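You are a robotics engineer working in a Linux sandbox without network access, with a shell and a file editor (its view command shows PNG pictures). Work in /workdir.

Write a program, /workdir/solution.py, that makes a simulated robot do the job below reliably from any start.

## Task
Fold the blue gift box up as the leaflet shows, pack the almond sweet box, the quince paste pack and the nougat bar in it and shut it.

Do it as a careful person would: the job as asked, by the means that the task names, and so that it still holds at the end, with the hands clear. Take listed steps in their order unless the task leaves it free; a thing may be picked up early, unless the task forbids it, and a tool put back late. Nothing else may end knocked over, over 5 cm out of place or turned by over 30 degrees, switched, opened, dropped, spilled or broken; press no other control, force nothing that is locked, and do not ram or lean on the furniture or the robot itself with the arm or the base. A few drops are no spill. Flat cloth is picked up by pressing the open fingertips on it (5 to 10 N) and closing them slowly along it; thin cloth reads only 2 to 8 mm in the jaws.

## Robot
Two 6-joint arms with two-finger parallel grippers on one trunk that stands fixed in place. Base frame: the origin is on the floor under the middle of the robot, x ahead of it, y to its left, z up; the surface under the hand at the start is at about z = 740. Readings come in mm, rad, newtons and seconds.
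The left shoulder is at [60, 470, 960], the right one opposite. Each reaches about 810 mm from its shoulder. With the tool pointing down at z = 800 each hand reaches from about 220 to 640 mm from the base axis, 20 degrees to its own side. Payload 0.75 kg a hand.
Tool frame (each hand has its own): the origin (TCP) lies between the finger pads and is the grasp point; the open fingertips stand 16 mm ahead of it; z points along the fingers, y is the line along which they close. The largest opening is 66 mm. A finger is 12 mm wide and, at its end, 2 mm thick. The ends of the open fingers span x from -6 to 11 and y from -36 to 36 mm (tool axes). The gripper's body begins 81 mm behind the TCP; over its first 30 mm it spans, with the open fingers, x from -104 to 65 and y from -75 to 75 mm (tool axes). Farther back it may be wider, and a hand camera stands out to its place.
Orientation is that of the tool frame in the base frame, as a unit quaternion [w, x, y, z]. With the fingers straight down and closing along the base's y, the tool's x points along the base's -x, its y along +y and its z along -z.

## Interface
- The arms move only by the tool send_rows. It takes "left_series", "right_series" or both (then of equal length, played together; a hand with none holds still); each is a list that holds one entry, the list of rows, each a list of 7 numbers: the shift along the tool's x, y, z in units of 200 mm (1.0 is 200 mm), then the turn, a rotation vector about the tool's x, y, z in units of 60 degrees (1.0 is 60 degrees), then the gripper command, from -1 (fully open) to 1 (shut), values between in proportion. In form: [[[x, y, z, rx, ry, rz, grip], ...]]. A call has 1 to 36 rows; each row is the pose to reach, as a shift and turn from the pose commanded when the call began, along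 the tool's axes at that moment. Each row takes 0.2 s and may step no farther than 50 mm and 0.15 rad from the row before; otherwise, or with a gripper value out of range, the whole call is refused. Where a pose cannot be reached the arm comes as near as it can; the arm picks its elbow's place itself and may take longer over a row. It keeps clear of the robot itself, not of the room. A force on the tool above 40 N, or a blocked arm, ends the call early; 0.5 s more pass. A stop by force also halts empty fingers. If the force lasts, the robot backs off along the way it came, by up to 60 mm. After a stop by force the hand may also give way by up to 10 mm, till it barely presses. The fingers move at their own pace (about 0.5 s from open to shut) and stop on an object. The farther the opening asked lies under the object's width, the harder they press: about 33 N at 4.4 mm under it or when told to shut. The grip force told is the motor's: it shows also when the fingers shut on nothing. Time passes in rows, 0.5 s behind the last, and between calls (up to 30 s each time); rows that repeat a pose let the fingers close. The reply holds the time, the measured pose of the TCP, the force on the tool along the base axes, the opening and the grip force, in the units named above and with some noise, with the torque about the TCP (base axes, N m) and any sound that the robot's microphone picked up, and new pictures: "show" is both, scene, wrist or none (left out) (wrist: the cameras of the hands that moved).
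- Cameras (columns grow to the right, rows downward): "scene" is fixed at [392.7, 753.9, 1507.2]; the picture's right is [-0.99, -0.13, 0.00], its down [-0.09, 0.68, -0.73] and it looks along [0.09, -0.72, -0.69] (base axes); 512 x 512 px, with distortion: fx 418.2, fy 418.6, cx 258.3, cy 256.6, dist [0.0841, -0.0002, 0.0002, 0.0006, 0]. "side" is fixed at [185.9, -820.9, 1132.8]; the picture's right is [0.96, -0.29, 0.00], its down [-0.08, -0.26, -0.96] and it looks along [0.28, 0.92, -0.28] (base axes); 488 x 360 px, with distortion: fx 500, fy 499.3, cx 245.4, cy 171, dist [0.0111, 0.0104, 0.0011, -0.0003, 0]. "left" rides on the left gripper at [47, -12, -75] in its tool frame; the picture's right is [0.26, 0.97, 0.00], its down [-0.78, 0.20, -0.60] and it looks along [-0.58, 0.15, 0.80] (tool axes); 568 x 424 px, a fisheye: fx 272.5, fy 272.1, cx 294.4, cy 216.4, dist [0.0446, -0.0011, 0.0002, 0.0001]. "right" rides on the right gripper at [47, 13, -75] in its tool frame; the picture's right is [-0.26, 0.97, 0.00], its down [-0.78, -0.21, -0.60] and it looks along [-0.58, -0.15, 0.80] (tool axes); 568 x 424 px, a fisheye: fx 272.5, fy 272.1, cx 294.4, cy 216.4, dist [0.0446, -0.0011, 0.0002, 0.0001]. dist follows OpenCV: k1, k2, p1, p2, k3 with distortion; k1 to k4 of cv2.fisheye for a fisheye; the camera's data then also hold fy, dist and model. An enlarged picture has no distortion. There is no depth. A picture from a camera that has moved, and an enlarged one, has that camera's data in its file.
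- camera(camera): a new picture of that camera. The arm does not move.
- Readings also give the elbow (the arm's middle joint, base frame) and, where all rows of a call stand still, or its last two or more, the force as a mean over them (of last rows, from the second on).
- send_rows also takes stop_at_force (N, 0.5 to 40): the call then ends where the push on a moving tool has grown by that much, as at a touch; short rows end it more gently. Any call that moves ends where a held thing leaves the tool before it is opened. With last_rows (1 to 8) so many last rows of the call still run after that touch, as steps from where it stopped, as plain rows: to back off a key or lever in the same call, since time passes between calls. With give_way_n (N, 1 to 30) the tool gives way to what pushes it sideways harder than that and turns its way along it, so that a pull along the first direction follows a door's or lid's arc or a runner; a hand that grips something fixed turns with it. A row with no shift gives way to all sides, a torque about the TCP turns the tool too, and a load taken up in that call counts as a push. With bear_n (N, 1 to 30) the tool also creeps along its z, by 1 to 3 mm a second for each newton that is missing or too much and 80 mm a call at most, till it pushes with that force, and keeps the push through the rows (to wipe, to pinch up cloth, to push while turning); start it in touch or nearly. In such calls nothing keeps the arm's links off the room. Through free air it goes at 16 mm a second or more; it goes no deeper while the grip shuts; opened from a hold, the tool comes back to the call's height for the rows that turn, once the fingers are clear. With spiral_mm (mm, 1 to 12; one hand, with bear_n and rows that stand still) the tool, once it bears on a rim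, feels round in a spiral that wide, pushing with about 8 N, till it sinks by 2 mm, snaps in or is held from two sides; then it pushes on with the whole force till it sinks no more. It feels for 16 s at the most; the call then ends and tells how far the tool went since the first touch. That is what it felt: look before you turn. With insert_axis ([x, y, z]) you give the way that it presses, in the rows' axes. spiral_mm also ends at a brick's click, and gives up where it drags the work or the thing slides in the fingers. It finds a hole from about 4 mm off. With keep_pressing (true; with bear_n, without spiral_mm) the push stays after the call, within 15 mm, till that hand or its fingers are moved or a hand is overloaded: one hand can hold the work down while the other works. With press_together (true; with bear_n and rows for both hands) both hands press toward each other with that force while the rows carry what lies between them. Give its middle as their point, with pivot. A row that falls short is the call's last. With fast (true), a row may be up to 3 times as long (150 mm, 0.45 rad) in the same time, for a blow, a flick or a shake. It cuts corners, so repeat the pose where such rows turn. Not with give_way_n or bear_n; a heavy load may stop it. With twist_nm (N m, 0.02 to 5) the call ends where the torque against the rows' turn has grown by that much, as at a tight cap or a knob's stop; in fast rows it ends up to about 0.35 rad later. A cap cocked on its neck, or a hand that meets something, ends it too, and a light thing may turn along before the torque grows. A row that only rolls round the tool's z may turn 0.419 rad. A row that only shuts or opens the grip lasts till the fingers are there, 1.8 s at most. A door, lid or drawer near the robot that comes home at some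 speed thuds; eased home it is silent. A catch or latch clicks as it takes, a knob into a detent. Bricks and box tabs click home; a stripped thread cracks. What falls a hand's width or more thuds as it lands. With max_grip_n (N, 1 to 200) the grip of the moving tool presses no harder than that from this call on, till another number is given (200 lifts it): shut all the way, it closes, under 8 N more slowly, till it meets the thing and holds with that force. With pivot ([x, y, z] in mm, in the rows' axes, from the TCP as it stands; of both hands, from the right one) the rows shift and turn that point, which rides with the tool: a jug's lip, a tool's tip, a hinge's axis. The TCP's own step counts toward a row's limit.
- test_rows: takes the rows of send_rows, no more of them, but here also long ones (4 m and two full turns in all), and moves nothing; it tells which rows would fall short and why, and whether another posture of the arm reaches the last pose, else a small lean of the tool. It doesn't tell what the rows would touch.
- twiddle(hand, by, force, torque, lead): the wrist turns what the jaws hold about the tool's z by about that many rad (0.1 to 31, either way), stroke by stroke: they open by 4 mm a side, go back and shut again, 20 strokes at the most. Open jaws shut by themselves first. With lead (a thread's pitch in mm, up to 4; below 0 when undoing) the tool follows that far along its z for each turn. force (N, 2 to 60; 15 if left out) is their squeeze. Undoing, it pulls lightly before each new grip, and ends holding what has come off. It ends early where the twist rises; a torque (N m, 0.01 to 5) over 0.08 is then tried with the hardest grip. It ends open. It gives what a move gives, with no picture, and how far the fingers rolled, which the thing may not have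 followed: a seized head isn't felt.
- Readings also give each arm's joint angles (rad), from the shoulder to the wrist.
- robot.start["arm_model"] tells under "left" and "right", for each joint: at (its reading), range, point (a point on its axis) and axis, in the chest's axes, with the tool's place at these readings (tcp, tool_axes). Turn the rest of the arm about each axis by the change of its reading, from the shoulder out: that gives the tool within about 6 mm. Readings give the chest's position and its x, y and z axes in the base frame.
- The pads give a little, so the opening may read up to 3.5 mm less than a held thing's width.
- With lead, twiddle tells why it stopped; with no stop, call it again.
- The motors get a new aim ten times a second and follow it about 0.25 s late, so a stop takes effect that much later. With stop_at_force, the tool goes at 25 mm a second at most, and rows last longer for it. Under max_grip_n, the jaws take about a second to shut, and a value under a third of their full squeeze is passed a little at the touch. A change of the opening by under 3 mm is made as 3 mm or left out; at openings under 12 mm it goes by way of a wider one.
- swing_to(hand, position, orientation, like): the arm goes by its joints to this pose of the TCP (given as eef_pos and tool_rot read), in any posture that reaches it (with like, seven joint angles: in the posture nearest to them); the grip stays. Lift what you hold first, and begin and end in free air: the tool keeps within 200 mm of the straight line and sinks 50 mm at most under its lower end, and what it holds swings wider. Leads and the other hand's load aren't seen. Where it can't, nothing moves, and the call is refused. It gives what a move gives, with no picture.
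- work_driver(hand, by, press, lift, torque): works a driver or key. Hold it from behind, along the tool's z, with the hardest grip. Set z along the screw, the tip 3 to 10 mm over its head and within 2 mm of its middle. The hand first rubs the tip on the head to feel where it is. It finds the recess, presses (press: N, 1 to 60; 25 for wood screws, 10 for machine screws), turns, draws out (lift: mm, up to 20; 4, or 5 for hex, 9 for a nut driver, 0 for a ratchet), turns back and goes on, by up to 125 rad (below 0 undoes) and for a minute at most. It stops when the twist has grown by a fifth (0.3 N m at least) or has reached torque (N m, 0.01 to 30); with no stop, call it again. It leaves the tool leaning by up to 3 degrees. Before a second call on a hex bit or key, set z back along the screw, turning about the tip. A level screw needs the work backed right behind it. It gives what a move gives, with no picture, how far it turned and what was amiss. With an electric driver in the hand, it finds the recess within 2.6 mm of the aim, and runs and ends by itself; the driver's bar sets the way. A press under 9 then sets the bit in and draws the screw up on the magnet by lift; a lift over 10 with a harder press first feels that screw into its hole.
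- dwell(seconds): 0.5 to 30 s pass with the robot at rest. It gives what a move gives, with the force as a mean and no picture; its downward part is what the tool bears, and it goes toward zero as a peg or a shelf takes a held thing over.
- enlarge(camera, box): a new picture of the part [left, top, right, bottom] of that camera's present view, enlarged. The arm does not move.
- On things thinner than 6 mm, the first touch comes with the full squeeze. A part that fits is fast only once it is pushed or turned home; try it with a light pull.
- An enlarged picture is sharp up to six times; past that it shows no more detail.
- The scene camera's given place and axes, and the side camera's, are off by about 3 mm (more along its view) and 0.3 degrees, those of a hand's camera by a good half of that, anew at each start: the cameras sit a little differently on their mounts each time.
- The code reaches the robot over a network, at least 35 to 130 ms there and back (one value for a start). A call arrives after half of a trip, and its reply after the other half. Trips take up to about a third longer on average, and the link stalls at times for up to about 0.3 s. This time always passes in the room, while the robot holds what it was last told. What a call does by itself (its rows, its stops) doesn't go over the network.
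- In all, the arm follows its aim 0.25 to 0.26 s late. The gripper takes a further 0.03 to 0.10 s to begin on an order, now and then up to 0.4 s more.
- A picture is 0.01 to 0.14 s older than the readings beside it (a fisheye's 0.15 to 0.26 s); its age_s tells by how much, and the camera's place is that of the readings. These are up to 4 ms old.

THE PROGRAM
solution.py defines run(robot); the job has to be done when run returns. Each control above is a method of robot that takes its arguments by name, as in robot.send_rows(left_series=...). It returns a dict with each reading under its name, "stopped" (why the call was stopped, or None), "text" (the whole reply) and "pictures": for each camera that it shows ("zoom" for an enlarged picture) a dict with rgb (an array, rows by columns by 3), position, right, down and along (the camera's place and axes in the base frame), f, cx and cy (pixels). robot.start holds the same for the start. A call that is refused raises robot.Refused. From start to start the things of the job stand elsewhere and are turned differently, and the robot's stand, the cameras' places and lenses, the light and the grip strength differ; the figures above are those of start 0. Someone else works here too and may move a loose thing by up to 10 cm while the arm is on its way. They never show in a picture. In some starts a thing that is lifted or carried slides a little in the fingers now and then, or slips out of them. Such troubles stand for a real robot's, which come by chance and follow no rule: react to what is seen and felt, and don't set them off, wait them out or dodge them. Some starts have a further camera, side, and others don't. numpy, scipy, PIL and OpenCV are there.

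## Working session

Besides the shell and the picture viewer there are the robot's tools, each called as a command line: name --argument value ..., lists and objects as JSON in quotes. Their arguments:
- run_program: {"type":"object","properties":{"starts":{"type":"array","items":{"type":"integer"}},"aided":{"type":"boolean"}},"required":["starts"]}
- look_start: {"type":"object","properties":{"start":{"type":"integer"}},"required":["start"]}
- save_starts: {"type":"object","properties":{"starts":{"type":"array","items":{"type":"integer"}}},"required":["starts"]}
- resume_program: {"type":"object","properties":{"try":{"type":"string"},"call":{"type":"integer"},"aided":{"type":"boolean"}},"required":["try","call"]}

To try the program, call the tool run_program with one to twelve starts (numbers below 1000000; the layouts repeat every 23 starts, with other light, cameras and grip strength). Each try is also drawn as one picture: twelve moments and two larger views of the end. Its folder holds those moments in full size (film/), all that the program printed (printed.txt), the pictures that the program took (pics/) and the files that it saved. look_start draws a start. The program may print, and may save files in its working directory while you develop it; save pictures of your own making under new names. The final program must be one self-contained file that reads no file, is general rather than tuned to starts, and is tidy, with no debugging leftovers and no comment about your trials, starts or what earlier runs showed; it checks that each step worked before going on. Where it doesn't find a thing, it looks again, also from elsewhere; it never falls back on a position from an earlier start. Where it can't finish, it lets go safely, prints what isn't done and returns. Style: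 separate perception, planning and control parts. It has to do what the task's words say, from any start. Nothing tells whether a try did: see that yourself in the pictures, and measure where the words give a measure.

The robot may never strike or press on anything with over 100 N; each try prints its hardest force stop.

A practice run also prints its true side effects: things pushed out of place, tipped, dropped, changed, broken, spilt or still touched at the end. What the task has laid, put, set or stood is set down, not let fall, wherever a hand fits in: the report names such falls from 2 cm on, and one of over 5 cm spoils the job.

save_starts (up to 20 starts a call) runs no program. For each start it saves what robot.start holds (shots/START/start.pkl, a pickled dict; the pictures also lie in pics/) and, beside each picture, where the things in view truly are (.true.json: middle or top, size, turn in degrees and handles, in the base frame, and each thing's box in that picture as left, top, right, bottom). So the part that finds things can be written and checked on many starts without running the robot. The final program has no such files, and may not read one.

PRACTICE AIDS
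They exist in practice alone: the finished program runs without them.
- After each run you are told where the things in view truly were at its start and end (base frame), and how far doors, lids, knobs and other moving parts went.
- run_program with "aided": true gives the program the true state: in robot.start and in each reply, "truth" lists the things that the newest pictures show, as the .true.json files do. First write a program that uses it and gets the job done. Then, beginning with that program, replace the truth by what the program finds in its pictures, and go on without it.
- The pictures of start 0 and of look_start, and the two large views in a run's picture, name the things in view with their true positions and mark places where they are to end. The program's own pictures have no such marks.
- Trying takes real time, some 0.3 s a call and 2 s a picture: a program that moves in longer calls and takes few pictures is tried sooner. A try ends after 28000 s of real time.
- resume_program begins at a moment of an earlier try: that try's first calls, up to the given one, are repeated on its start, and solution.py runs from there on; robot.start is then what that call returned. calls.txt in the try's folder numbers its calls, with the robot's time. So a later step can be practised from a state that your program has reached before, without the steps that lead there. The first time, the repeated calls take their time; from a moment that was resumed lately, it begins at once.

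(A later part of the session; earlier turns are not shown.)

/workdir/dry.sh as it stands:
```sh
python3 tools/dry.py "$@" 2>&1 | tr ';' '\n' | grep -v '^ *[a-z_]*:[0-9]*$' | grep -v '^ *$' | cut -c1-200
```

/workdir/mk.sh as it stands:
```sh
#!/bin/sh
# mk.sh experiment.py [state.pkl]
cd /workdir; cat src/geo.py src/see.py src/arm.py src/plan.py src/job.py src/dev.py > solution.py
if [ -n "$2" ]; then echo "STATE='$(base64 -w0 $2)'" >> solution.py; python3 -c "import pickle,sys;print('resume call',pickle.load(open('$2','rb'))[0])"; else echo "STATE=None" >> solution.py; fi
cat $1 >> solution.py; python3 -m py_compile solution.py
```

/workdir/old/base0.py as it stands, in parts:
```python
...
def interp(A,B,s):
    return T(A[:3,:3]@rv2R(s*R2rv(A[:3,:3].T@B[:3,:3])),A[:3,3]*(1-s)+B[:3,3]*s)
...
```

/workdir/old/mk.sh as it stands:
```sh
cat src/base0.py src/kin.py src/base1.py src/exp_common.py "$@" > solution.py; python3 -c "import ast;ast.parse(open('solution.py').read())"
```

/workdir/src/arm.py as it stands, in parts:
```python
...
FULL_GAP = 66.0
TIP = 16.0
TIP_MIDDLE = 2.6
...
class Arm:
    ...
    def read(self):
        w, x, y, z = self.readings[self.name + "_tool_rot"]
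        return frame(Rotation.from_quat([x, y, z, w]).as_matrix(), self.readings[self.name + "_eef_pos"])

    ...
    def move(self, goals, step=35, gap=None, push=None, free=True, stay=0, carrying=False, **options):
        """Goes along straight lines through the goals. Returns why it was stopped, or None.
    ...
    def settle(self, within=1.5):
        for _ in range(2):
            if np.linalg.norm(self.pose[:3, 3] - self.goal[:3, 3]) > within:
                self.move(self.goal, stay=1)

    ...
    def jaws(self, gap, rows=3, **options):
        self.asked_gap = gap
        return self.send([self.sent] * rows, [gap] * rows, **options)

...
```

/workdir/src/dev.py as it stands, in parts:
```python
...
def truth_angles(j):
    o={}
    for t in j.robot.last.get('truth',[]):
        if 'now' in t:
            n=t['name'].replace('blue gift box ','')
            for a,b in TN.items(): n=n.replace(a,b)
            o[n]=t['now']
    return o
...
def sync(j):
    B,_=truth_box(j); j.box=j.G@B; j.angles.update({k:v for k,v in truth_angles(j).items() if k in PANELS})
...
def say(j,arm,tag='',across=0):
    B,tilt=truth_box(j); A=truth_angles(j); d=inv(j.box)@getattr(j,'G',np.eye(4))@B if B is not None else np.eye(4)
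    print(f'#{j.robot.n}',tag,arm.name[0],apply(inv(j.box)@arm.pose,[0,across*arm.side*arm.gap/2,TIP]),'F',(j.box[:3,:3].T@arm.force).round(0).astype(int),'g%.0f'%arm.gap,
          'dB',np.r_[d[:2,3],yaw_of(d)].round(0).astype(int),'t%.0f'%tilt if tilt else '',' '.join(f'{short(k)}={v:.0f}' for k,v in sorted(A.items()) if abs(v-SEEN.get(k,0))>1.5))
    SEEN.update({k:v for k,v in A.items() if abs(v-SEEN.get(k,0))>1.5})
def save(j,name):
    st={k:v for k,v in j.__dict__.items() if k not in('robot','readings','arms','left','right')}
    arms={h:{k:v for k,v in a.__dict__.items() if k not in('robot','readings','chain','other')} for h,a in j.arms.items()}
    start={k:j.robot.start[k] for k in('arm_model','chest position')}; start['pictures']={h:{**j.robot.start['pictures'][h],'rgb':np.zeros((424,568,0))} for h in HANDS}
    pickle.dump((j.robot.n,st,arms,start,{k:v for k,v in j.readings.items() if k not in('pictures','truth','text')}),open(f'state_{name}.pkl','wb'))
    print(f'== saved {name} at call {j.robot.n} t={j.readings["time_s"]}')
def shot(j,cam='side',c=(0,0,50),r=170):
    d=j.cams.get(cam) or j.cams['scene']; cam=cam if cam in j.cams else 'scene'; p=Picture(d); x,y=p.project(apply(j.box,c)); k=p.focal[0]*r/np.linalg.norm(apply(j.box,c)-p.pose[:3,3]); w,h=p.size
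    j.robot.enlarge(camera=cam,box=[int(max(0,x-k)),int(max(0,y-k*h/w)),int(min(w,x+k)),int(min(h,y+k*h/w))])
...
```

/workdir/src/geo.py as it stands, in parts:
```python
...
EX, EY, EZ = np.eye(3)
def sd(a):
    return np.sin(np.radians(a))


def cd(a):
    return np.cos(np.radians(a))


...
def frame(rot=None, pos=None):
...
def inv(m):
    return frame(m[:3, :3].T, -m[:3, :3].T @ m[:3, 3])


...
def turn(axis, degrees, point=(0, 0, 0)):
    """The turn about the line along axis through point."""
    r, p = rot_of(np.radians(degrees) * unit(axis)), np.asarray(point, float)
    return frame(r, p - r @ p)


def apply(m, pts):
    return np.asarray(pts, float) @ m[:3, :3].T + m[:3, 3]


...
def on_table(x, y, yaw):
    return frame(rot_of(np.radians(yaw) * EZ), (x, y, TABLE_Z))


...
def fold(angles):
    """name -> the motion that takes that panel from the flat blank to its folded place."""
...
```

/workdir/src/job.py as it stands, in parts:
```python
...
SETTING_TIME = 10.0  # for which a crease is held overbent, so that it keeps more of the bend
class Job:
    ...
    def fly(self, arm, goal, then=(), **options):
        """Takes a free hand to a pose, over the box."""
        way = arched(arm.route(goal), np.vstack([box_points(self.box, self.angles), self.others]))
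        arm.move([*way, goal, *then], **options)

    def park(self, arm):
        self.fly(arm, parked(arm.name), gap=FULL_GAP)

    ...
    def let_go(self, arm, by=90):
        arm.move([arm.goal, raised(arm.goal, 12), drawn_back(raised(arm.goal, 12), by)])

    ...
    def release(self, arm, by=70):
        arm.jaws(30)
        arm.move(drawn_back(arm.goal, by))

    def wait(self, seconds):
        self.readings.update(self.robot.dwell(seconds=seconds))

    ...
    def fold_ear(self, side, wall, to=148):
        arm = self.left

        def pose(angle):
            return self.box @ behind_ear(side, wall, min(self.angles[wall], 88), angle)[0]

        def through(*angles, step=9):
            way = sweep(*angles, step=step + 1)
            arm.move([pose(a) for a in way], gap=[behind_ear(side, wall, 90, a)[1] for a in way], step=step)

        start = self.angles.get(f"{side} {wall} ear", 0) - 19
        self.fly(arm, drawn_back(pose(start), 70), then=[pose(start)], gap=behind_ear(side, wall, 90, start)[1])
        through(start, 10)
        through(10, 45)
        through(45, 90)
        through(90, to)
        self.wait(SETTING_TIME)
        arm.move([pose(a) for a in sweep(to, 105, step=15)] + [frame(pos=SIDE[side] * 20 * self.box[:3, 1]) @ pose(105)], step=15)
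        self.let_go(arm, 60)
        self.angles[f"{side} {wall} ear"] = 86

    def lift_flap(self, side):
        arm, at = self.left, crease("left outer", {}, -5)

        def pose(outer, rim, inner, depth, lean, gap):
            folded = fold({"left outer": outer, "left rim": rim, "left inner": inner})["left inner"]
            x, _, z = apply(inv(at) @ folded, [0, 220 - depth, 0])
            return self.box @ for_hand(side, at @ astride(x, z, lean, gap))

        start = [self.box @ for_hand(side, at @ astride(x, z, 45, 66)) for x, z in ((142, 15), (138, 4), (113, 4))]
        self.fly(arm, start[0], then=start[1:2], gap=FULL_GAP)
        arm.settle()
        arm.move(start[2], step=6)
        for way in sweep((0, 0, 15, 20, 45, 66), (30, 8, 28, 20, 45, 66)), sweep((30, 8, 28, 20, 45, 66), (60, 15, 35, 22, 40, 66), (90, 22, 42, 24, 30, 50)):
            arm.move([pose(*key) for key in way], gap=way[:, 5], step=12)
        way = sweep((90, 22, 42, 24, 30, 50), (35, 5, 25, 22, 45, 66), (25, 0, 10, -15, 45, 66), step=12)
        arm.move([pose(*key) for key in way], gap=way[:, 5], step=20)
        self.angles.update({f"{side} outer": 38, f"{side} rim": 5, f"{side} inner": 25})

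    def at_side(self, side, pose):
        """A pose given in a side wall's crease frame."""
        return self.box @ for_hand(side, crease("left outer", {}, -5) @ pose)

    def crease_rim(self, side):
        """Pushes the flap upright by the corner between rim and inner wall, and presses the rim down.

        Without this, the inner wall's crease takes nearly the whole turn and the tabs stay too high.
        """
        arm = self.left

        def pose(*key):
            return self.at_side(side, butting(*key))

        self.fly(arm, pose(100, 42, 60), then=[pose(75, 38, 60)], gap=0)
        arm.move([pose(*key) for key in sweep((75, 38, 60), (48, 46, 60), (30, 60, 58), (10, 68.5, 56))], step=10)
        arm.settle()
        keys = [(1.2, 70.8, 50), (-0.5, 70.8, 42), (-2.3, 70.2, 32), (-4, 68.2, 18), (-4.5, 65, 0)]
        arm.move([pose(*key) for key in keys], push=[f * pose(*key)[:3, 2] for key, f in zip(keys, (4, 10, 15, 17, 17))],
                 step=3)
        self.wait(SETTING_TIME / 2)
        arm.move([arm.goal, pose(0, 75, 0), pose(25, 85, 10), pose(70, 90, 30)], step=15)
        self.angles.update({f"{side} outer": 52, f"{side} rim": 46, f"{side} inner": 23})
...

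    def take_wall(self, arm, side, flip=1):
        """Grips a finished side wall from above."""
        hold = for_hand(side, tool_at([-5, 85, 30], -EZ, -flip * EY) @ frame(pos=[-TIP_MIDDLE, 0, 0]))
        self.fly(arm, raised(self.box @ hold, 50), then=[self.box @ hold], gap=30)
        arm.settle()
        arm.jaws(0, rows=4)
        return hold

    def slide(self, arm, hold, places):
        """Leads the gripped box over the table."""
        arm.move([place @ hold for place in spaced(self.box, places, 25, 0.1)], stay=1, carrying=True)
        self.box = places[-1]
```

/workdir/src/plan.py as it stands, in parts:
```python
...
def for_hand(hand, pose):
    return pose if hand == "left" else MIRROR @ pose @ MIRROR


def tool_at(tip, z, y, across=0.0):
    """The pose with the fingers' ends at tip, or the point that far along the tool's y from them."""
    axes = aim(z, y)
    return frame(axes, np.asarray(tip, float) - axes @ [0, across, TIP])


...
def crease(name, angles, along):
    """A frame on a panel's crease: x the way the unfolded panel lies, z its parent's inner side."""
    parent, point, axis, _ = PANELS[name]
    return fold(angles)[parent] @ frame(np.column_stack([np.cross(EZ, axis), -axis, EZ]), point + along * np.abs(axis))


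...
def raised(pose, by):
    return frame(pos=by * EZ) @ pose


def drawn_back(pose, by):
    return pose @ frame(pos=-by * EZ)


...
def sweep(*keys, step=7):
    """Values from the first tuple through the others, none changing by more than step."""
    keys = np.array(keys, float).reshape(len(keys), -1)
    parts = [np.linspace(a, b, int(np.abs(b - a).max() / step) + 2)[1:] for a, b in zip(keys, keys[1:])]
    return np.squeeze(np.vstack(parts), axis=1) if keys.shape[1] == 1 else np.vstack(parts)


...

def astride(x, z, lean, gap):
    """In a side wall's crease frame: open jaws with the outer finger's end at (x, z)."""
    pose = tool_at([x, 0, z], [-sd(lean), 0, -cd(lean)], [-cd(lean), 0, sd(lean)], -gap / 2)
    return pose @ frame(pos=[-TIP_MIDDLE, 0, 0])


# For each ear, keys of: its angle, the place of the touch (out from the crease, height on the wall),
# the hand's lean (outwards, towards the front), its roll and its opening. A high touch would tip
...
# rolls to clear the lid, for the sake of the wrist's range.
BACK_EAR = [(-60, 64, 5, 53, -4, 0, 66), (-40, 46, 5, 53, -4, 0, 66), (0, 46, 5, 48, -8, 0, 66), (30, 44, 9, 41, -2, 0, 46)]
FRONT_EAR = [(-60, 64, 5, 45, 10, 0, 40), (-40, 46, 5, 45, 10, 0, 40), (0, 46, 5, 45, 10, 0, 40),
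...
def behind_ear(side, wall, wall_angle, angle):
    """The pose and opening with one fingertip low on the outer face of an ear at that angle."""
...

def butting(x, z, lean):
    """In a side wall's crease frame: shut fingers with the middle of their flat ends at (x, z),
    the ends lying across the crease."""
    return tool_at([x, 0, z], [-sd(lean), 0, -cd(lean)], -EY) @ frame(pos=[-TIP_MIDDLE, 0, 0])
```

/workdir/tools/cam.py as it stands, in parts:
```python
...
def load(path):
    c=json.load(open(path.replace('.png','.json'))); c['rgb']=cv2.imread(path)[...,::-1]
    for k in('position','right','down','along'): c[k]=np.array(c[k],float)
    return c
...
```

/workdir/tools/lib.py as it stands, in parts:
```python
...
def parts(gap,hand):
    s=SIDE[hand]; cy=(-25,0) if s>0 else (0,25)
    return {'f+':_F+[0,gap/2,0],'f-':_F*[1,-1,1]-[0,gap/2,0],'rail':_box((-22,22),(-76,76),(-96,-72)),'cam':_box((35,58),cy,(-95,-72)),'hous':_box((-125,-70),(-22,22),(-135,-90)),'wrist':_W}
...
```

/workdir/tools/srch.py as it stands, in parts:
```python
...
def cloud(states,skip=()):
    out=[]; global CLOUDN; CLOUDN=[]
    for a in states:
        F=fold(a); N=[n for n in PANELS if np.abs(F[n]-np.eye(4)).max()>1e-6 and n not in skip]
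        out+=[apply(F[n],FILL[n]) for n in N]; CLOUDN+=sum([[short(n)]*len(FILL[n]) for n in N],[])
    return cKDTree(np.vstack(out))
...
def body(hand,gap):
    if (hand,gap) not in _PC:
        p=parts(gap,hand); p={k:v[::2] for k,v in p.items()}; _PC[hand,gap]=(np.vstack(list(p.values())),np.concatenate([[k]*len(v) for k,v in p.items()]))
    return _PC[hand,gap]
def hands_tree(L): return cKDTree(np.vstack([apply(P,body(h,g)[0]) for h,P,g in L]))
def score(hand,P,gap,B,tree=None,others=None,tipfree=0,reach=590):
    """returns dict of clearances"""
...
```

```bash
cd /workdir && python3 - <<'E'
s=open('src/plan.py').read()
a=s.index('def astride'); b=s.index('# For each ear, keys')
s=s[:a]+'''def at_side(side, pose):
    """In the box frame: a pose that is given in a side wall's crease frame."""
    return for_hand(side, crease("left outer", {}, -5) @ pose)


def astride(side, x, z, lean, gap):
    """Open jaws across a side wall, the outer finger's end at (x, z) of its crease frame.

    On the left side the wrist's range asks for the hand turned half round. It then has to lean
    away from the lid as it comes upright.
    """
    pose = tool_at([x, 0, z], [-sd(lean), 0, -cd(lean)], [-cd(lean), 0, sd(lean)], -gap / 2)
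    if side == "left":
        tilt = np.interp(lean, [15, 50], [22, 0])
        pose = frame(pos=-0.55 * tilt * EY) @ pose @ turn(EZ, 180) @ turn(EY, -tilt, TIP * EZ)
    return at_side(side, pose @ frame(pos=[-TIP_MIDDLE, 0, 0]))


'''+s[b:]
a=s.index('def butting')
s=s[:a]+'''def butting(side, x, z, lean, roll=12):
    """Shut fingers with the middle of their flat ends at (x, z) of a side wall's crease frame,
    the ends lying across the crease."""
    pose = tool_at([x, 0, z], [-sd(lean), 0, -cd(lean)], -EY) @ turn(EZ, roll)
    return at_side(side, pose @ frame(pos=[-TIP_MIDDLE, 0, 0]))


def front_grip(v, lean, height=43):
    """The jaws on the front wall from above, the hand leaning to the right by so much."""
    return tool_at([-56.5, v, height], [0, sd(lean), -cd(lean)], EX) @ frame(pos=[-TIP_MIDDLE, 0, 0])
'''
open('src/plan.py','w').write(s)
s=open('src/job.py').read()
a=s.index('    def lift_flap'); b=s.index('    def take_wall')
s=s[:a]+'''    def lift_flap(self, side):
        arm = self.left

        def pose(outer, rim, inner, depth, lean, gap):
            folded = fold({"left outer": outer, "left rim": rim, "left inner": inner})["left inner"]
            x, _, z = apply(inv(crease("left outer", {}, 0)) @ folded, [0, 220 - depth, 0])
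            return self.box @ astride(side, x, z, lean, gap)

        start = [self.box @ astride(side, x, z, 45, 66) for x, z in ((142, 15), (138, 4), (113, 4))]
        self.fly(arm, start[0], then=start[1:2], gap=FULL_GAP)
        arm.settle()
        arm.move(start[2], step=6)
        for way in sweep((0, 0, 15, 20, 45, 66), (30, 8, 28, 20, 45, 66)), sweep((30, 8, 28, 20, 45, 66), (60, 15, 35, 22, 40, 66), (90, 22, 42, 24, 30, 50)):
            arm.move([pose(*key) for key in way], gap=way[:, 5], step=12)
        way = sweep((90, 22, 42, 24, 30, 50), (35, 5, 25, 22, 45, 66), (25, 0, 10, -15, 45, 66), step=12)
        arm.move([pose(*key) for key in way], gap=way[:, 5], step=20)
        self.angles.update({f"{side} outer": 38, f"{side} rim": 5, f"{side} inner": 25})

    def crease_rim(self, side):
        """Pushes the flap upright by the corner between rim and inner wall, and presses the rim down.

        Without this, the inner wall's crease takes nearly the whole turn and the tabs stay too high.
        """
        arm = self.left

        def pose(*key):
            return self.box @ butting(side, *key)

        self.fly(arm, pose(100, 42, 60), then=[pose(75, 38, 60)], gap=0)
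        arm.move([pose(*key) for key in sweep((75, 38, 60), (48, 46, 60), (30, 60, 58), (10, 68.5, 56))], step=10)
        arm.settle()
        keys = [(1.2, 70.8, 50), (-0.5, 70.8, 42), (-2.3, 70.2, 32), (-4, 68.2, 18), (-4.5, 65, 0)]
        arm.move([pose(*key) for key in keys], push=[f * pose(*key)[:3, 2] for key, f in zip(keys, (4, 10, 15, 17, 17))],
                 step=3)
        self.wait(SETTING_TIME / 2)
        arm.move([arm.goal, pose(0, 75, 0), pose(25, 85, 10), pose(70, 90, 30)], step=15)
        self.angles.update({f"{side} outer": 52, f"{side} rim": 46, f"{side} inner": 23})

    def roll_flap(self, side):
        """One finger stands the outer wall up, the other turns the inner wall down into the box."""
        arm = self.left
        way = sweep((100, 25, 65, 66), (58, 37, 65, 66), (16, 43, 65, 66), (4, 50, 40, 58), (2.5, 55, 15, 52),
                    (2.5, 52, 0, 48), (2.5, 35, 0, 40), (2.5, 22, 0, 28), (2.5, 18, 0, 16), step=6)
        self.fly(arm, self.box @ astride(side, 100, 25, 65, 66), gap=FULL_GAP)
        arm.move([self.box @ astride(side, *key) for key in way], gap=way[:, 3], step=10)
        arm.move(self.box @ astride(side, 2, 18, 0, 10), gap=0, stay=5)
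        arm.move([self.box @ astride(side, 10, z, 0, 26) for z in (20, 20, 20, 78)], gap=26)
        self.angles.update({f"{side} outer": 90, f"{side} rim": 80, f"{side} inner": 100})

    def press_rim(self, side):
        """Presses the tabs home."""
        arm = self.left
        over, on = (self.box @ butting(side, -3.5, z, -8, 180) for z in (78, 65))
        self.fly(arm, over, gap=0)
        arm.settle(1)
        arm.move([raised(on, 2), on], push=[-3 * EZ, -20 * EZ], step=2, stay=2)
        arm.move([on, raised(over, 6)])
        self.angles.update({f"{side} rim": 90, f"{side} inner": 90})

    def take(self, arm, hold, gap=30):
        """Grips the box."""
        self.fly(arm, drawn_back(self.box @ hold, 45), then=[self.box @ hold], gap=gap)
        arm.settle()
        arm.jaws(0, rows=4)
        return hold

'''+s[b:]
open('src/job.py','w').write(s)
E
cat > x/e28.py <<'E'
def experiment(j):
    L,R=j.left,j.right
    L.move(j.box@astride('right',10,78,0,26),gap=26); j.angles.update({'right outer':90,'right rim':80,'right inner':100})
    j.press_rim('right'); say(j,L,'clicked')
    j.let_go(R); j.park(R); sync(j)
    h=j.take_wall(L,'right'); print(np.degrees(L.q))
    j.slide(L,h,[on_table(410,225,150),on_table(425,215,90),on_table(410,190,30),on_table(385,150,-15)]); print(np.degrees(L.q)); say(j,L,'turned')
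    j.release(L); j.park(L); sync(j); save(j,'turned')
    j.take(R,front_grip(-25,33)); print(np.degrees(R.q)); R.move(R.goal,push=-12*EZ); say(j,R,'held'); sync(j)
    j.fold_ear('left','back'); say(j,L,'ear'); j.fold_ear('left','front'); say(j,L,'ears'); sync(j); save(j,'ears2')
    j.lift_flap('left'); say(j,L,'lifted'); sync(j)
    j.crease_rim('left'); say(j,L,'creased')
    j.roll_flap('left'); say(j,L,'rolled'); 
    j.press_rim('left'); say(j,L,'clicked'); shot(j,'scene')
    R.move(R.goal); j.release(R); j.park(R); j.park(L); sync(j); save(j,'tray')
E
sh mk.sh x/e28.py runs/050_start0/state_seated.pkl; BOARD=10 sh dry.sh
```

```text
resume call 196
clicked
 [ 27.2  27.  111.3  -0.6  42.2   7.1]
[  54.3   41.4   80.3   -0.6   56.8 -139.3]
turned
 == saved turned at call 214 t=50.00000000000014
[ 66.2  55.2  60.9   8.2  31.5 159.8]
held
    DRY ['fly:3', 'fold_ear:11'] left cam/table 5 | left cam/LI 2 | left hous/LW 7
   DRY ['through:2', 'fold_ear:12'] left cam/LI 7
ear
 ears
 == saved ears2 at call 235 t=90.30000000000058
lifted
    DRY ['crease_rim:14', 'experiment:11'] left hous/other cam 3 | left hous/other wrist 22
   DRY ['crease_rim:17', 'experiment:11'] left hous/other cam 4 | left hous/other wrist 24
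creased
    DRY ['roll_flap:6', 'experiment:12'] left rail/other cam 15
   DRY ['roll_flap:6', 'experiment:12'] left rail/other cam 22 | left rail/LI 0
   DRY ['roll_flap:7', 'experiment:12'] left rail/LI 2
   DRY ['roll_flap:8', 'experiment:12'] left rail/LI 2
rolled
 clicked
 == saved tray at call 265 t=168.29999999999916
time 168.29999999999916
```

```bash
cd /workdir && cat > /tmp/s5.py <<'E'
exec(open('/workdir/tools/srch.py').read())
base={'front':88,'back':88,'right outer':90,'right rim':90,'right inner':90,'right front ear':90,'right back ear':90}
t=cloud([base],skip=('front',)); tl=cloud([{**base,'lid':-20}],skip=('front','back'))
def cl(P,g,T):
    X,n=body('left',g); d=T.query(apply(P,X))[0]; return f'{d.min():.0f}{n[d.argmin()][:1]}'
for v,lean,z in((-25,33,43),(-35,25,45),(-38,28,48),(-32,33,48),(-45,18,45)):
    P=front_grip(v,lean,z); T=hands_tree([('right',P,3)])
    print(v,lean,z,'wall %.0f'%t.query(apply(P,body('right',3)[0]))[0].min(),'crease',[cl(butting('left',-4.5,65,0,r),0,T) for r in(-40,-25,-12,0,12,25,40)],'roll',[cl(astride('left',*k),k[3],T) for k in((2.5,55,15,52),(2.5,52,0,48),(2.5,35,0,40),(2.5,22,0,28))], score('right',P,3,on_table(385,150,-15)) is not None)
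print('lid',[cl(butting('left',-4.5,65,0,r),0,tl) for r in(-40,-25,-12,0,12,25,40)])
for lid in(-20,-28,-35):
  T=cloud([{**base,'lid':lid,'left inner':20}],skip=('front','back'))
  print(lid,[(a,cl(behind_ear('left','back',88,a)[0],66,T)) for a in(-60,-50,-40,-20,0)],[cl(drawn_back(behind_ear('left','back',88,-60)[0],d),66,T) for d in(20,40,70)])
E
python3 /tmp/s5.py; python3 -c "
import pickle;s=pickle.load(open('/workdir/runs/050_start0/state_seated.pkl','rb'));print({k:round(v) for k,v in s[1]['angles'].items()})"
```

```text
-25 33 43 wall 11 crease ['47r', '45h', '32h', '13h', '13h', '13h', '21h'] roll ['43r', '21r', '28r', '35r'] True
-35 25 45 wall 13 crease ['41r', '37h', '30h', '11h', '10h', '10h', '16h'] roll ['37r', '16r', '24r', '36r'] True
-38 28 48 wall 11 crease ['50r', '42h', '31h', '9h', '8h', '7h', '20h'] roll ['46r', '25r', '33r', '43r'] True
-32 33 48 wall 10 crease ['54r', '46h', '32h', '9h', '9h', '9h', '24h'] roll ['49r', '28r', '36r', '41r'] True
-45 18 45 wall 11 crease ['38r', '34h', '29h', '12h', '11h', '11h', '15h'] roll ['34r', '13r', '20r', '32r'] True
lid ['10h', '19r', '19r', '22r', '21r', '23r', '29r']
-20 [(-60, '8f'), (-50, '10c'), (-40, '10c'), (-20, '17f'), (0, '2f')] ['9f', '9f', '31f']
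-28 [(-60, '8f'), (-50, '10c'), (-40, '10c'), (-20, '17f'), (0, '2f')] ['9f', '9f', '31f']
-35 [(-60, '8f'), (-50, '10c'), (-40, '10c'), (-20, '17f'), (0, '2f')] ['9f', '9f', '31f']
{'left wing': 0, 'left back ear': -41, 'lid': -28, 'tuck': 11, 'back': 82, 'left outer': 0, 'left rim': 0, 'right wing': 0, 'left inner': 22, 'right back ear': 89, 'left front ear': -39, 'front': 87, 'right outer': 41, 'right inner': 28, 'right rim': 1, 'right front ear': 91}
```

```bash
cd /workdir && python3 - <<'E'
s=open('src/plan.py').read()
s=s.replace("def butting(side, x, z, lean, roll=12):","def butting(side, x, z, lean, roll=None):")
s=s.replace("""    pose = tool_at([x, 0, z], [-sd(lean), 0, -cd(lean)], -EY) @ turn(EZ, roll)
""","""    roll = np.interp(lean, [20, 60], [-20, 0]) if roll is None else roll
    pose = tool_at([x, 0, z], [-sd(lean), 0, -cd(lean)], -EY) @ turn(EZ, roll)
""")
s=s.replace("BACK_EAR = [(-60, 64, 5, 53, -4, 0, 66), (-40, 46, 5, 53, -4, 0, 66),","BACK_EAR = [(-60, 64, 5, 51, -4, 0, 66), (-40, 46, 5, 51, -4, 0, 66),")
open('src/plan.py','w').write(s)
s=open('src/job.py').read()
s=s.replace("self.fly(arm, drawn_back(pose(start), 70), then","self.fly(arm, drawn_back(pose(start), 100), then")
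open('src/job.py','w').write(s)
E
sed -i 's/on_table(385,150,-15)/on_table(385,150,-13)/' x/e28.py
sh mk.sh x/e28.py runs/050_start0/state_seated.pkl; BOARD=10 sh dry.sh
```

```text
resume call 196
clicked
 [ 27.2  27.  111.3  -0.6  42.2   7.1]
[  54.1   41.8   79.5   -0.6   57.2 -137.5]
turned
 == saved turned at call 214 t=50.00000000000014
[ 65.6  55.   61.4  10.7  31.8 155.5]
held
    DRY ['fly:3', 'fold_ear:11'] left cam/table 9 | left cam/LI 3 | left hous/LW 6
   DRY ['through:2', 'fold_ear:12'] left cam/LI 8
ear
 ears
 == saved ears2 at call 235 t=90.10000000000058
lifted
 creased
    DRY ['roll_flap:6', 'experiment:12'] left rail/other cam 15
   DRY ['roll_flap:6', 'experiment:12'] left rail/other cam 23 | left rail/LI 1
   DRY ['roll_flap:7', 'experiment:12'] left rail/LI 2
   DRY ['roll_flap:8', 'experiment:12'] left rail/LI 1
rolled
 clicked
 == saved tray at call 265 t=165.4999999999993
time 165.4999999999993
```

```bash
cd /workdir && cat > /tmp/s6.py <<'E'
exec(open('/workdir/tools/srch.py').read())
base={'front':87,'back':82,'lid':-28,'left inner':22}
for back,lid in((82,-28),(88,-28),(88,-20)):
  T=cloud([{**base,'back':back,'lid':lid}],skip=('front','back'))
  def cl(P,g):
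    p=parts(g,'left'); return ' '.join(f'{k}{T.query(apply(P,p[k]))[0].min():.0f}' for k in('hous','cam','rail'))
  print(back,lid,[(a,cl(behind_ear('left','back',back,a)[0],66)) for a in(-60,-50,-40,-20,0,30)])
E
python3 /tmp/s6.py
```

```text
82 -28 [(-60, 'hous11 cam7 rail30'), (-50, 'hous21 cam3 rail30'), (-40, 'hous30 cam4 rail31'), (-20, 'hous40 cam10 rail32'), (0, 'hous49 cam16 rail34'), (30, 'hous66 cam22 rail32')]
88 -28 [(-60, 'hous11 cam6 rail36'), (-50, 'hous14 cam3 rail34'), (-40, 'hous20 cam3 rail34'), (-20, 'hous29 cam12 rail33'), (0, 'hous37 cam16 rail34'), (30, 'hous55 cam20 rail33')]
88 -20 [(-60, 'hous9 cam6 rail36'), (-50, 'hous11 cam3 rail34'), (-40, 'hous11 cam3 rail34'), (-20, 'hous19 cam12 rail33'), (0, 'hous27 cam16 rail34'), (30, 'hous46 cam20 rail34')]
```

resume_program --try "050_start0" --call 196 --aided true

```text
start 0: the program ran to its end; ended at 687 s after 67 calls; force stops 0; side effects: none; picture: runs/051_start0/film.png
truly, at the start (base frame, mm): blue gift box middle [377.0, 130.0, 741.0], turned -90.0 degrees; almond sweet box middle [588.0, -241.0, 761.0], turned -126.0 degrees; blue gift box inside top [381.0, 130.0, 743.0], turned -90.0 degrees; quince paste pack middle [520.0, -186.0, 761.0], turned -135.0 degrees; nougat bar middle [457.0, -137.0, 762.0], turned -125.0 degrees; blue gift box front wall middle [289.0, 129.0, 741.0], turned to 0.0 degrees (shut 90.0, open 0.0); blue gift box left front ear middle [289.0, 239.0, 741.0], turned to -0.0 degrees (shut 90.0, open 0.0); blue gift box left outer wall middle [376.0, 250.0, 741.0], turned to -0.0 degrees (shut 90.0, open 0.0); blue gift box right front ear middle [291.0, 19.0, 741.0], turned to -0.0 degrees (shut 90.0, open 0.0); blue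 gift box back wall middle [465.0, 131.0, 741.0], turned to -0.0 degrees (shut 90.0, open 0.0); blue gift box right outer wall middle [378.0, 10.0, 741.0], turned to -0.0 degrees (shut 90.0, open 0.0); blue gift box left wall top middle [375.0, 285.0, 741.0], turned to 0.0 degrees (shut 90.0, open 0.0); blue gift box left back ear middle [462.0, 241.0, 741.0], turned to 0.0 degrees (shut 90.0, open 0.0); blue gift box right wall top middle [378.0, -25.0, 741.0], turned to 0.0 degrees (shut 90.0, open 0.0); blue gift box right back ear middle [464.0, 21.0, 741.0], turned to 0.0 degrees (shut 90.0, open 0.0); blue gift box left inner wall middle [375.0, 319.0, 741.0], turned to 0.0 degrees (shut 90.0, open 0.0)
truly, at the end (base frame, mm): blue gift box middle [384.0, 149.0, 741.0], turned -102.0 degrees; almond sweet box middle [588.0, -241.0, 761.0], turned -126.0 degrees; blue gift box inside top [387.0, 148.0, 743.0], turned -102.0 degrees; quince paste pack middle [520.0, -186.0, 761.0], turned -135.0 degrees; nougat bar middle [457.0, -137.0, 762.0], turned -125.0 degrees; blue gift box left inner wall middle [405.0, 246.0, 814.0], turned to 42.4 degrees (shut 90.0, open 0.0); blue gift box left wall top middle [410.0, 273.0, 794.0], turned to 54.4 degrees (shut 90.0, open 0.0); blue gift box left lid wing middle [489.0, 229.0, 852.0], turned to 0.2 degrees (shut 90.0, open 0.0); blue gift box left front ear middle [371.0, 238.0, 772.0], turned to 90.6 degrees (shut 90.0, open 0.0); blue gift box left outer wall middle [406.0, 255.0, 766.0], turned to 51.2 degrees (shut 90.0, open 0.0); blue gift box left back ear middle [433.0, 227.0, 772.0], turned to 85.5 degrees (shut 90.0, open 0.0); blue gift box front wall middle [328.0, 161.0, 773.0], turned to 90.0 degrees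 (shut 90.0, open 0.0); blue gift box tuck flap middle [503.0, 123.0, 926.0], turned to 11.1 degrees (shut 90.0, open 0.0); blue gift box lid middle [467.0, 131.0, 852.0], turned to -28.7 degrees (shut 90.0, open 0.0); blue gift box back wall middle [440.0, 137.0, 773.0], turned to 88.6 degrees (shut 90.0, open 0.0); blue gift box right wall top middle [366.0, 66.0, 804.0], turned to 92.8 degrees (shut 90.0, open 0.0)
truly, parts that move: blue gift box front wall turns from 90 (shut) to 0 (open) degrees: 0 at the start, 0 to 90.3 on the way, 90 at the end; blue gift box left front ear turns from 90 (shut) to 0 (open) degrees: -0 at the start, -42.1 to 152.5 on the way, 90.6 at the end; blue gift box left outer wall turns from 90 (shut) to 0 (open) degrees: -0 at the start, -0 to 90.4 on the way, 51.2 at the end; blue gift box right front ear turns from 90 (shut) to 0 (open) degrees: -0 at the start, -0 to 143.6 on the way, 89.5 at the end; blue gift box back wall turns from 90 (shut) to 0 (open) degrees: -0 at the start, -0 to 88.6 on the way, 88.6 at the end; blue gift box right outer wall turns from 90 (shut) to 0 (open) degrees: -0 at the start, -0 to 93.6 on the way, 89.6 at the end; blue gift box left wall top turns from 90 (shut) to 0 (open) degrees: 0 at the start, -0.5 to 90.6 on the way, 54.4 at the end; blue gift box left back ear turns from 90 (shut) to 0 (open) degrees: 0 at the start, -41 to 143.4 on the way, 85.5 at the end
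   ! 201 heard: click, click
#202 clicked l [ -6.1 -87.3  86.4] F [ 0  1 -3] g0 dB [0 0 0]  front=88 LBE=-41 LFE=-39 RBE=90 RFE=90 RI=86 RO=90 RR=95
[ 28.   26.2 110.4  -0.6  42.3   7.2]
[  54.1   42.1   79.5   -0.6   57.3 -137.5]
#210 turned l [ -8.  -85.1  30. ] F [ 4 -4 -2] g8 dB [ 0 -1  0]  back=88 lid=-28
== saved turned at call 214 t=539.0
[ 65.1  53.3  62.8  10.4  31.3 155.2]
#219 held r [-56.6 -28.1  41.3] F [ 2  5 14] g2 dB [-1  0  0]  front=90 RR=93
#227 ear l [  2.7 138.7  74.7] F [ 5  0 -5] g0 dB [ 3 -2 -2]  LBE=85 LI=22
#235 ears l [-13.6 141.4  73.1] F [-1  0 -4] g0 dB [-1  0  0]  LFE=91
== saved ears2 at call 235 t=603.6
#241 lifted l [  1.8 192.7  97. ] F [-4 -1  2] g66 dB [0 0 0]  LI=28 LO=41
#247 creased l [ -6.5 155.7  92.4] F [-1  0  2] g0 dB [0 0 0]  LO=51 LR=52
#252 rolled l [ 7.6 87.9 67.9] F [-1 -1 -4] g26 dB [-2  2  1]  LBE=89 LI=49 LO=81 LR=65
#257 clicked l [-4.3 87.3 87.1] F [ 0 -1 -3] g0 dB [-2  1  1]  LBE=86 LI=44 LO=51 LR=57
== saved tray at call 263 t=687.1
```

```bash
cd /workdir && cat > x/e29.py <<'E'
def experiment(j):
    L,R=j.left,j.right
    j.lift_flap('left'); sync(j)
    j.crease_rim('left'); say(j,L,'creased'); sync(j); save(j,'creased2')
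    keys=[(100, 25, 65, 66), (58, 37, 65, 66), (16, 43, 65, 66), (4, 50, 40, 58), (2.5, 55, 15, 52),(2.5, 52, 0, 48), (2.5,43,0,44),(2.5, 35, 0, 40), (2.5, 22, 0, 28), (2.5, 18, 0, 16)]
    j.fly(L, j.box @ astride('left', 100, 25, 65, 66), gap=FULL_GAP)
    for a,b in zip(keys,keys[1:]):
        way=sweep(a,b,step=6); L.move([j.box @ astride('left', *key) for key in way], gap=way[:, 3], step=10); say(j,L,b,across=0)
        if b[1] in(52,22): shot(j,'scene',(0,60,40),110)
    L.move(j.box @ astride('left', 2, 18, 0, 10), gap=0, stay=5); say(j,L,'pinch'); say(j,R)
E
sh mk.sh x/e29.py runs/051_start0/state_ears2.pkl; BOARD=10 sh dry.sh | tail -5
```

```text
resume call 235
    DRY ['experiment:7'] left rail/LI 0
(2.5, 18, 0, 16)
    DRY ['experiment:9'] left rail/LI 2
pinch
time 50.40000000000011
```

resume_program --try "051_start0" --call 235 --aided true

```text
start 0: the program ran to its end; ended at 663 s after 26 calls; force stops 0; side effects: sweet box front is still touched; sweet box left side is still touched; sweet box left inner is still touched; picture: runs/052_start0/film.png
truly, at the start (base frame, mm): blue gift box middle [377.0, 130.0, 741.0], turned -90.0 degrees; almond sweet box middle [588.0, -241.0, 761.0], turned -126.0 degrees; blue gift box inside top [381.0, 130.0, 743.0], turned -90.0 degrees; quince paste pack middle [520.0, -186.0, 761.0], turned -135.0 degrees; nougat bar middle [457.0, -137.0, 762.0], turned -125.0 degrees; blue gift box front wall middle [289.0, 129.0, 741.0], turned to 0.0 degrees (shut 90.0, open 0.0); blue gift box left front ear middle [289.0, 239.0, 741.0], turned to -0.0 degrees (shut 90.0, open 0.0); blue gift box left outer wall middle [376.0, 250.0, 741.0], turned to -0.0 degrees (shut 90.0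, open 0.0); blue gift box right front ear middle [291.0, 19.0, 741.0], turned to -0.0 degrees (shut 90.0, open 0.0); blue gift box back wall middle [465.0, 131.0, 741.0], turned to -0.0 degrees (shut 90.0, open 0.0); blue gift box right outer wall middle [378.0, 10.0, 741.0], turned to -0.0 degrees (shut 90.0, open 0.0); blue gift box left wall top middle [375.0, 285.0, 741.0], turned to 0.0 degrees (shut 90.0, open 0.0); blue gift box left back ear middle [462.0, 241.0, 741.0], turned to 0.0 degrees (shut 90.0, open 0.0); blue gift box right wall top middle [378.0, -25.0, 741.0], turned to 0.0 degrees (shut 90.0, open 0.0); blue gift box right back ear middle [464.0, 21.0, 741.0], turned to 0.0 degrees (shut 90.0, open 0.0); blue gift box left inner wall middle [375.0, 319.0, 741.0], turned to 0.0 degrees (shut 90.0, open 0.0)
truly, at the end (base frame, mm): blue gift box middle [385.0, 146.0, 741.0], turned -103.0 degrees; almond sweet box middle [588.0, -241.0, 761.0], turned -126.0 degrees; blue gift box inside top [389.0, 145.0, 743.0], turned -103.0 degrees; quince paste pack middle [520.0, -186.0, 761.0], turned -135.0 degrees; nougat bar middle [457.0, -137.0, 762.0], turned -125.0 degrees; blue gift box left inner wall middle [402.0, 218.0, 775.0], turned to 79.7 degrees (shut 90.0, open 0.0); blue gift box left outer wall middle [405.0, 232.0, 773.0], turned to 89.3 degrees (shut 90.0, open 0.0); blue gift box left wall top middle [405.0, 229.0, 805.0], turned to 85.8 degrees (shut 90.0, open 0.0); blue gift box left back ear middle [436.0, 222.0, 772.0], turned to 89.5 degrees (shut 90.0, open 0.0); blue gift box left front ear middle [374.0, 236.0, 772.0], turned to 89.5 degrees (shut 90.0, open 0.0); blue gift box front wall middle [330.0, 159.0, 773.0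], turned to 90.1 degrees (shut 90.0, open 0.0); blue gift box right inner wall middle [366.0, 67.0, 773.0], turned to 86.4 degrees (shut 90.0, open 0.0); blue gift box right wall top middle [365.0, 63.0, 804.0], turned to 92.9 degrees (shut 90.0, open 0.0); blue gift box right outer wall middle [365.0, 60.0, 773.0], turned to 89.6 degrees (shut 90.0, open 0.0); blue gift box back wall middle [441.0, 133.0, 773.0], turned to 88.4 degrees (shut 90.0, open 0.0); blue gift box right back ear middle [397.0, 56.0, 772.0], turned to 89.5 degrees (shut 90.0, open 0.0)
truly, parts that move: blue gift box front wall turns from 90 (shut) to 0 (open) degrees: 0 at the start, 0 to 90.3 on the way, 90.1 at the end; blue gift box left front ear turns from 90 (shut) to 0 (open) degrees: -0 at the start, -42.1 to 152.5 on the way, 89.5 at the end; blue gift box left outer wall turns from 90 (shut) to 0 (open) degrees: -0 at the start, -0 to 90.4 on the way, 89.3 at the end; blue gift box right front ear turns from 90 (shut) to 0 (open) degrees: -0 at the start, -0 to 89.5 on the way, 89.5 at the end; blue gift box back wall turns from 90 (shut) to 0 (open) degrees: -0 at the start, -0 to 88.4 on the way, 88.4 at the end; blue gift box right outer wall turns from 90 (shut) to 0 (open) degrees: -0 at the start, -0 to 89.7 on the way, 89.6 at the end; blue gift box left wall top turns from 90 (shut) to 0 (open) degrees: 0 at the start, -0.5 to 99.1 on the way, 85.8 at the end; blue gift box left back ear turns from 90 (shut) to 0 (open) degrees: 0 at the start, -41 to 143.4 on the way, 89.5 at the end
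#248 creased l [ -5.7 155.3  91.2] F [0 0 1] g0 dB [0 0 0]  front=90 LFE=91 LI=28 LO=51 LR=52 RBE=90 RFE=90 RI=86 RO=90 RR=93
== saved creased2 at call 248 t=642.1
#250 (58, 37, 65, 66) l [ -3.8 130.4  66.6] F [ 4  1 -4] g66 dB [0 0 0]  LBE=85
#251 (16, 43, 65, 66) l [-2.1 92.7 74.3] F [ 5  1 -4] g66 dB [0 0 0]  LBE=87 LO=69
#252 (4, 50, 40, 58) l [-0.9 71.  69.4] F [ 4  0 -4] g58 dB [0 0 0]  LBE=89 LO=87
#253 (2.5, 55, 15, 52) l [ 9.  67.4 62.6] F [ 5  0 -3] g52 dB [0 0 0]  LI=32 LR=64
#254 (2.5, 52, 0, 48) l [11.1 65.7 58.1] F [-4  3  3] g50 dB [0 0 0]  back=88 LI=36 LO=90 LR=72
#256 (2.5, 43, 0, 44) l [10.7 68.9 45.5] F [0 1 2] g46 dB [0 0 0]  LI=42 LR=83
#257 (2.5, 35, 0, 40) l [10.6 71.1 39. ] F [1 0 4] g38 dB [0 0 0]  LI=46 LR=90
#258 (2.5, 22, 0, 28) l [10.4 76.5 25.6] F [2 0 6] g28 dB [0 0 0]  LI=57 LR=99
#260 (2.5, 18, 0, 16) l [10.5 79.4 25.1] F [-5  0 18] g21 dB [ 0 -1 -1]  LI=70 LR=93
#261 pinch l [11.1 80.4 25.2] F [-8 -1 19] g20 dB [ 0 -1 -1]  LI=80 LR=86
#261  r [-55.2 -28.3  40.7] F [ 1  1 13] g2 dB [ 0 -1 -1]
```

```bash
cd /workdir
cat > x/e30.py <<'E'
def experiment(j):
    L,R=j.left,j.right
    keys=[(100, 25, 65, 66), (58, 37, 65, 66), (16, 43, 65, 66), (4, 50, 40, 58), (2.5, 55, 15, 54),(2.5, 52, 0, 51), (2.5, 35, 0, 50), (2.5, 22, 0, 42), (2.5, 15, 0, 34)]
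    j.fly(L, j.box @ astride('left', 100, 25, 65, 66), gap=FULL_GAP)
    for ks in (keys[:6],keys[5:7],keys[6:]):
        way=sweep(*ks,step=6); L.move([j.box @ astride('left', *key) for key in way], gap=way[:, 3], step=10); say(j,L,ks[-1],across=0)
    for ks in (((2.5,15,0,34),(3.5,16,-3,24)),((3.5,16,-3,24),(4.5,17.5,-5,14))):
        way=sweep(*ks,step=4); L.move([j.box @ astride('left', *key) for key in way], gap=way[:, 3], step=10); say(j,L,ks[-1],across=0)
    L.move(j.box @ astride('left', 2.5, 17.5, -2, 10), gap=0, stay=5); say(j,L,'pinch')
    if L.gap>12:
        L.move(j.box @ astride('left', 4, 22, -10, 10), gap=0, stay=3); say(j,L,'tilt')
    L.move(j.box @ astride('left', 2, 15, 0, 10), gap=13, stay=3); say(j,L,'loose')
    L.move([j.box @ astride('left', 10, z, 0, 26) for z in (17, 17, 17, 78)], gap=26); say(j,L,'up')
    j.angles.update({"left outer": 90, "left rim": 80, "left inner": 100})
    if truth_angles(j).get('left outer',90)>85:
        j.press_rim('left'); say(j,L,'clicked')
        R.move(R.goal); j.release(R); j.park(R); j.park(L); sync(j); save(j,'tray')
E
sh mk.sh x/e30.py runs/052_start0/state_creased2.pkl; BOARD=10 sh dry.sh | grep -v LI
```

```text
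resume call 248
   DRY ['experiment:5'] left rail/other cam 12
(2.5, 52, 0, 51)
(2.5, 35, 0, 50)
(2.5, 15, 0, 34)
(3.5, 16, -3, 24)
(4.5, 17.5, -5, 14)
pinch
loose
up
 clicked
 == saved tray at call 267 t=46.90000000000011
time 46.90000000000011
```

resume_program --try "052_start0" --call 248 --aided true

```text
start 0: the program ran to its end; ended at 698 s after 23 calls; force stops 0; side effects: none; picture: runs/053_start0/film.png
truly, at the start (base frame, mm): blue gift box middle [377.0, 130.0, 741.0], turned -90.0 degrees; almond sweet box middle [588.0, -241.0, 761.0], turned -126.0 degrees; blue gift box inside top [381.0, 130.0, 743.0], turned -90.0 degrees; quince paste pack middle [520.0, -186.0, 761.0], turned -135.0 degrees; nougat bar middle [457.0, -137.0, 762.0], turned -125.0 degrees; blue gift box front wall middle [289.0, 129.0, 741.0], turned to 0.0 degrees (shut 90.0, open 0.0); blue gift box left front ear middle [289.0, 239.0, 741.0], turned to -0.0 degrees (shut 90.0, open 0.0); blue gift box left outer wall middle [376.0, 250.0, 741.0], turned to -0.0 degrees (shut 90.0, open 0.0); blue gift box right front ear middle [291.0, 19.0, 741.0], turned to -0.0 degrees (shut 90.0, open 0.0); blue gift box back wall middle [465.0, 131.0, 741.0], turned to -0.0 degrees (shut 90.0, open 0.0); blue gift box right outer wall middle [378.0, 10.0, 741.0], turned to -0.0 degrees (shut 90.0, open 0.0); blue gift box left wall top middle [375.0, 285.0, 741.0], turned to 0.0 degrees (shut 90.0, open 0.0); blue gift box left back ear middle [462.0, 241.0, 741.0], turned to 0.0 degrees (shut 90.0, open 0.0); blue gift box right wall top middle [378.0, -25.0, 741.0], turned to 0.0 degrees (shut 90.0, open 0.0); blue gift box right back ear middle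 [464.0, 21.0, 741.0], turned to 0.0 degrees (shut 90.0, open 0.0); blue gift box left inner wall middle [375.0, 319.0, 741.0], turned to 0.0 degrees (shut 90.0, open 0.0)
truly, at the end (base frame, mm): blue gift box middle [386.0, 148.0, 742.0], turned -103.0 degrees; almond sweet box middle [588.0, -241.0, 761.0], turned -126.0 degrees; blue gift box inside top [390.0, 147.0, 743.0], turned -103.0 degrees; quince paste pack middle [520.0, -186.0, 761.0], turned -135.0 degrees; nougat bar middle [457.0, -137.0, 762.0], turned -125.0 degrees; blue gift box left wall top middle [404.0, 231.0, 804.0], turned to 94.9 degrees (shut 90.0, open 0.0); blue gift box left lid wing middle [490.0, 227.0, 853.0], turned to 0.2 degrees (shut 90.0, open 0.0); blue gift box left front ear middle [374.0, 238.0, 772.0], turned to 89.5 degrees (shut 90.0, open 0.0); blue gift box left outer wall middle [405.0, 234.0, 773.0], turned to 89.6 degrees (shut 90.0, open 0.0); blue gift box left inner wall middle [404.0, 228.0, 773.0], turned to 85.4 degrees (shut 90.0, open 0.0); blue gift box left back ear middle [436.0, 224.0, 772.0], turned to 89.5 degrees (shut 90.0, open 0.0); blue gift box tuck flap middle [502.0, 121.0, 927.0], turned to 11.1 degrees (shut 90.0, open 0.0); blue gift box front wall middle [331.0, 160.0, 773.0], turned to 90.2 degrees (shut 90.0, open 0.0); blue gift box lid middle [468.0, 129.0, 852.0], turned to -28.5 degrees (shut 90.0, open 0.0); blue gift box back wall middle [441.0, 135.0, 773.0], turned to 89.3 degrees (shut 90.0, open 0.0); blue gift box right wall top middle [367.0, 64.0, 804.0], turned to 92.9 degrees (shut 90.0, open 0.0)
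truly, parts that move: blue gift box front wall turns from 90 (shut) to 0 (open) degrees: 0 at the start, 0 to 90.3 on the way, 90.2 at the end; blue gift box left front ear turns from 90 (shut) to 0 (open) degrees: -0 at the start, -0 to 90.8 on the way, 89.5 at the end; blue gift box left outer wall turns from 90 (shut) to 0 (open) degrees: -0 at the start, -0 to 90.4 on the way, 89.6 at the end; blue gift box right front ear turns from 90 (shut) to 0 (open) degrees: -0 at the start, -0 to -0 on the way, -0 at the end; blue gift box back wall turns from 90 (shut) to 0 (open) degrees: -0 at the start, -0 to 89.3 on the way, 89.3 at the end; blue gift box right outer wall turns from 90 (shut) to 0 (open) degrees: -0 at the start, -0 to 89.6 on the way, 89.6 at the end; blue gift box left wall top turns from 90 (shut) to 0 (open) degrees: 0 at the start, -0.5 to 98.9 on the way, 94.9 at the end; blue gift box left back ear turns from 90 (shut) to 0 (open) degrees: 0 at the start, 0 to 90 on the way, 89.5 at the end
#250 (2.5, 52, 0, 51) l [ 9.4 66.7 55.9] F [-4  3  3] g52 dB [0 0 0]  back=88 front=90 LBE=89 LFE=91 LI=37 LO=88 LR=74 RI=86 RO=90 RR=93
#251 (2.5, 35, 0, 50) l [11.8 66.1 38.2] F [2 0 3] g50 dB [0 0 0]  LI=43 LO=90 LR=85 RBE=90
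#252 (2.5, 15, 0, 34) l [ 8.5 75.5 16.6] F [1 0 4] g34 dB [ 0 -1 -1]  LI=57 LR=99
   stop 253 row 3 (left hand): the held thing left the tool; the commanded p
#255 (3.5, 16, -3, 24) l [ 9.2 79.3 16.6] F [ 3 -3 -2] g24 dB [ 0 -1 -1]  LI=80 LR=86
   stop 256 row 3 (left hand): the held thing left the tool; the commanded p
   ! 257 heard: click, click
#258 (4.5, 17.5, -5, 14) l [ 9.4 85.7 18.7] F [ 3 -2  0] g14 dB [ 1  0 -1]  LI=99 LR=80
#259 pinch l [ 9.3 87.1 18.6] F [ 3 -2  0] g8 dB [ 1  0 -1]  LI=101
#260 loose l [ 8.8 85.4 16.9] F [ 5 -2 -4] g13 dB [ 1  0 -1]  
#261 up l [11.4 86.5 79.3] F [ 0  0 -4] g26 dB [ 1  0 -1]  
#266 clicked l [-3.9 85.4 86.7] F [ 0  0 -4] g0 dB [ 1  1 -1]  LI=85 LR=95
== saved tray at call 271 t=698.1
```

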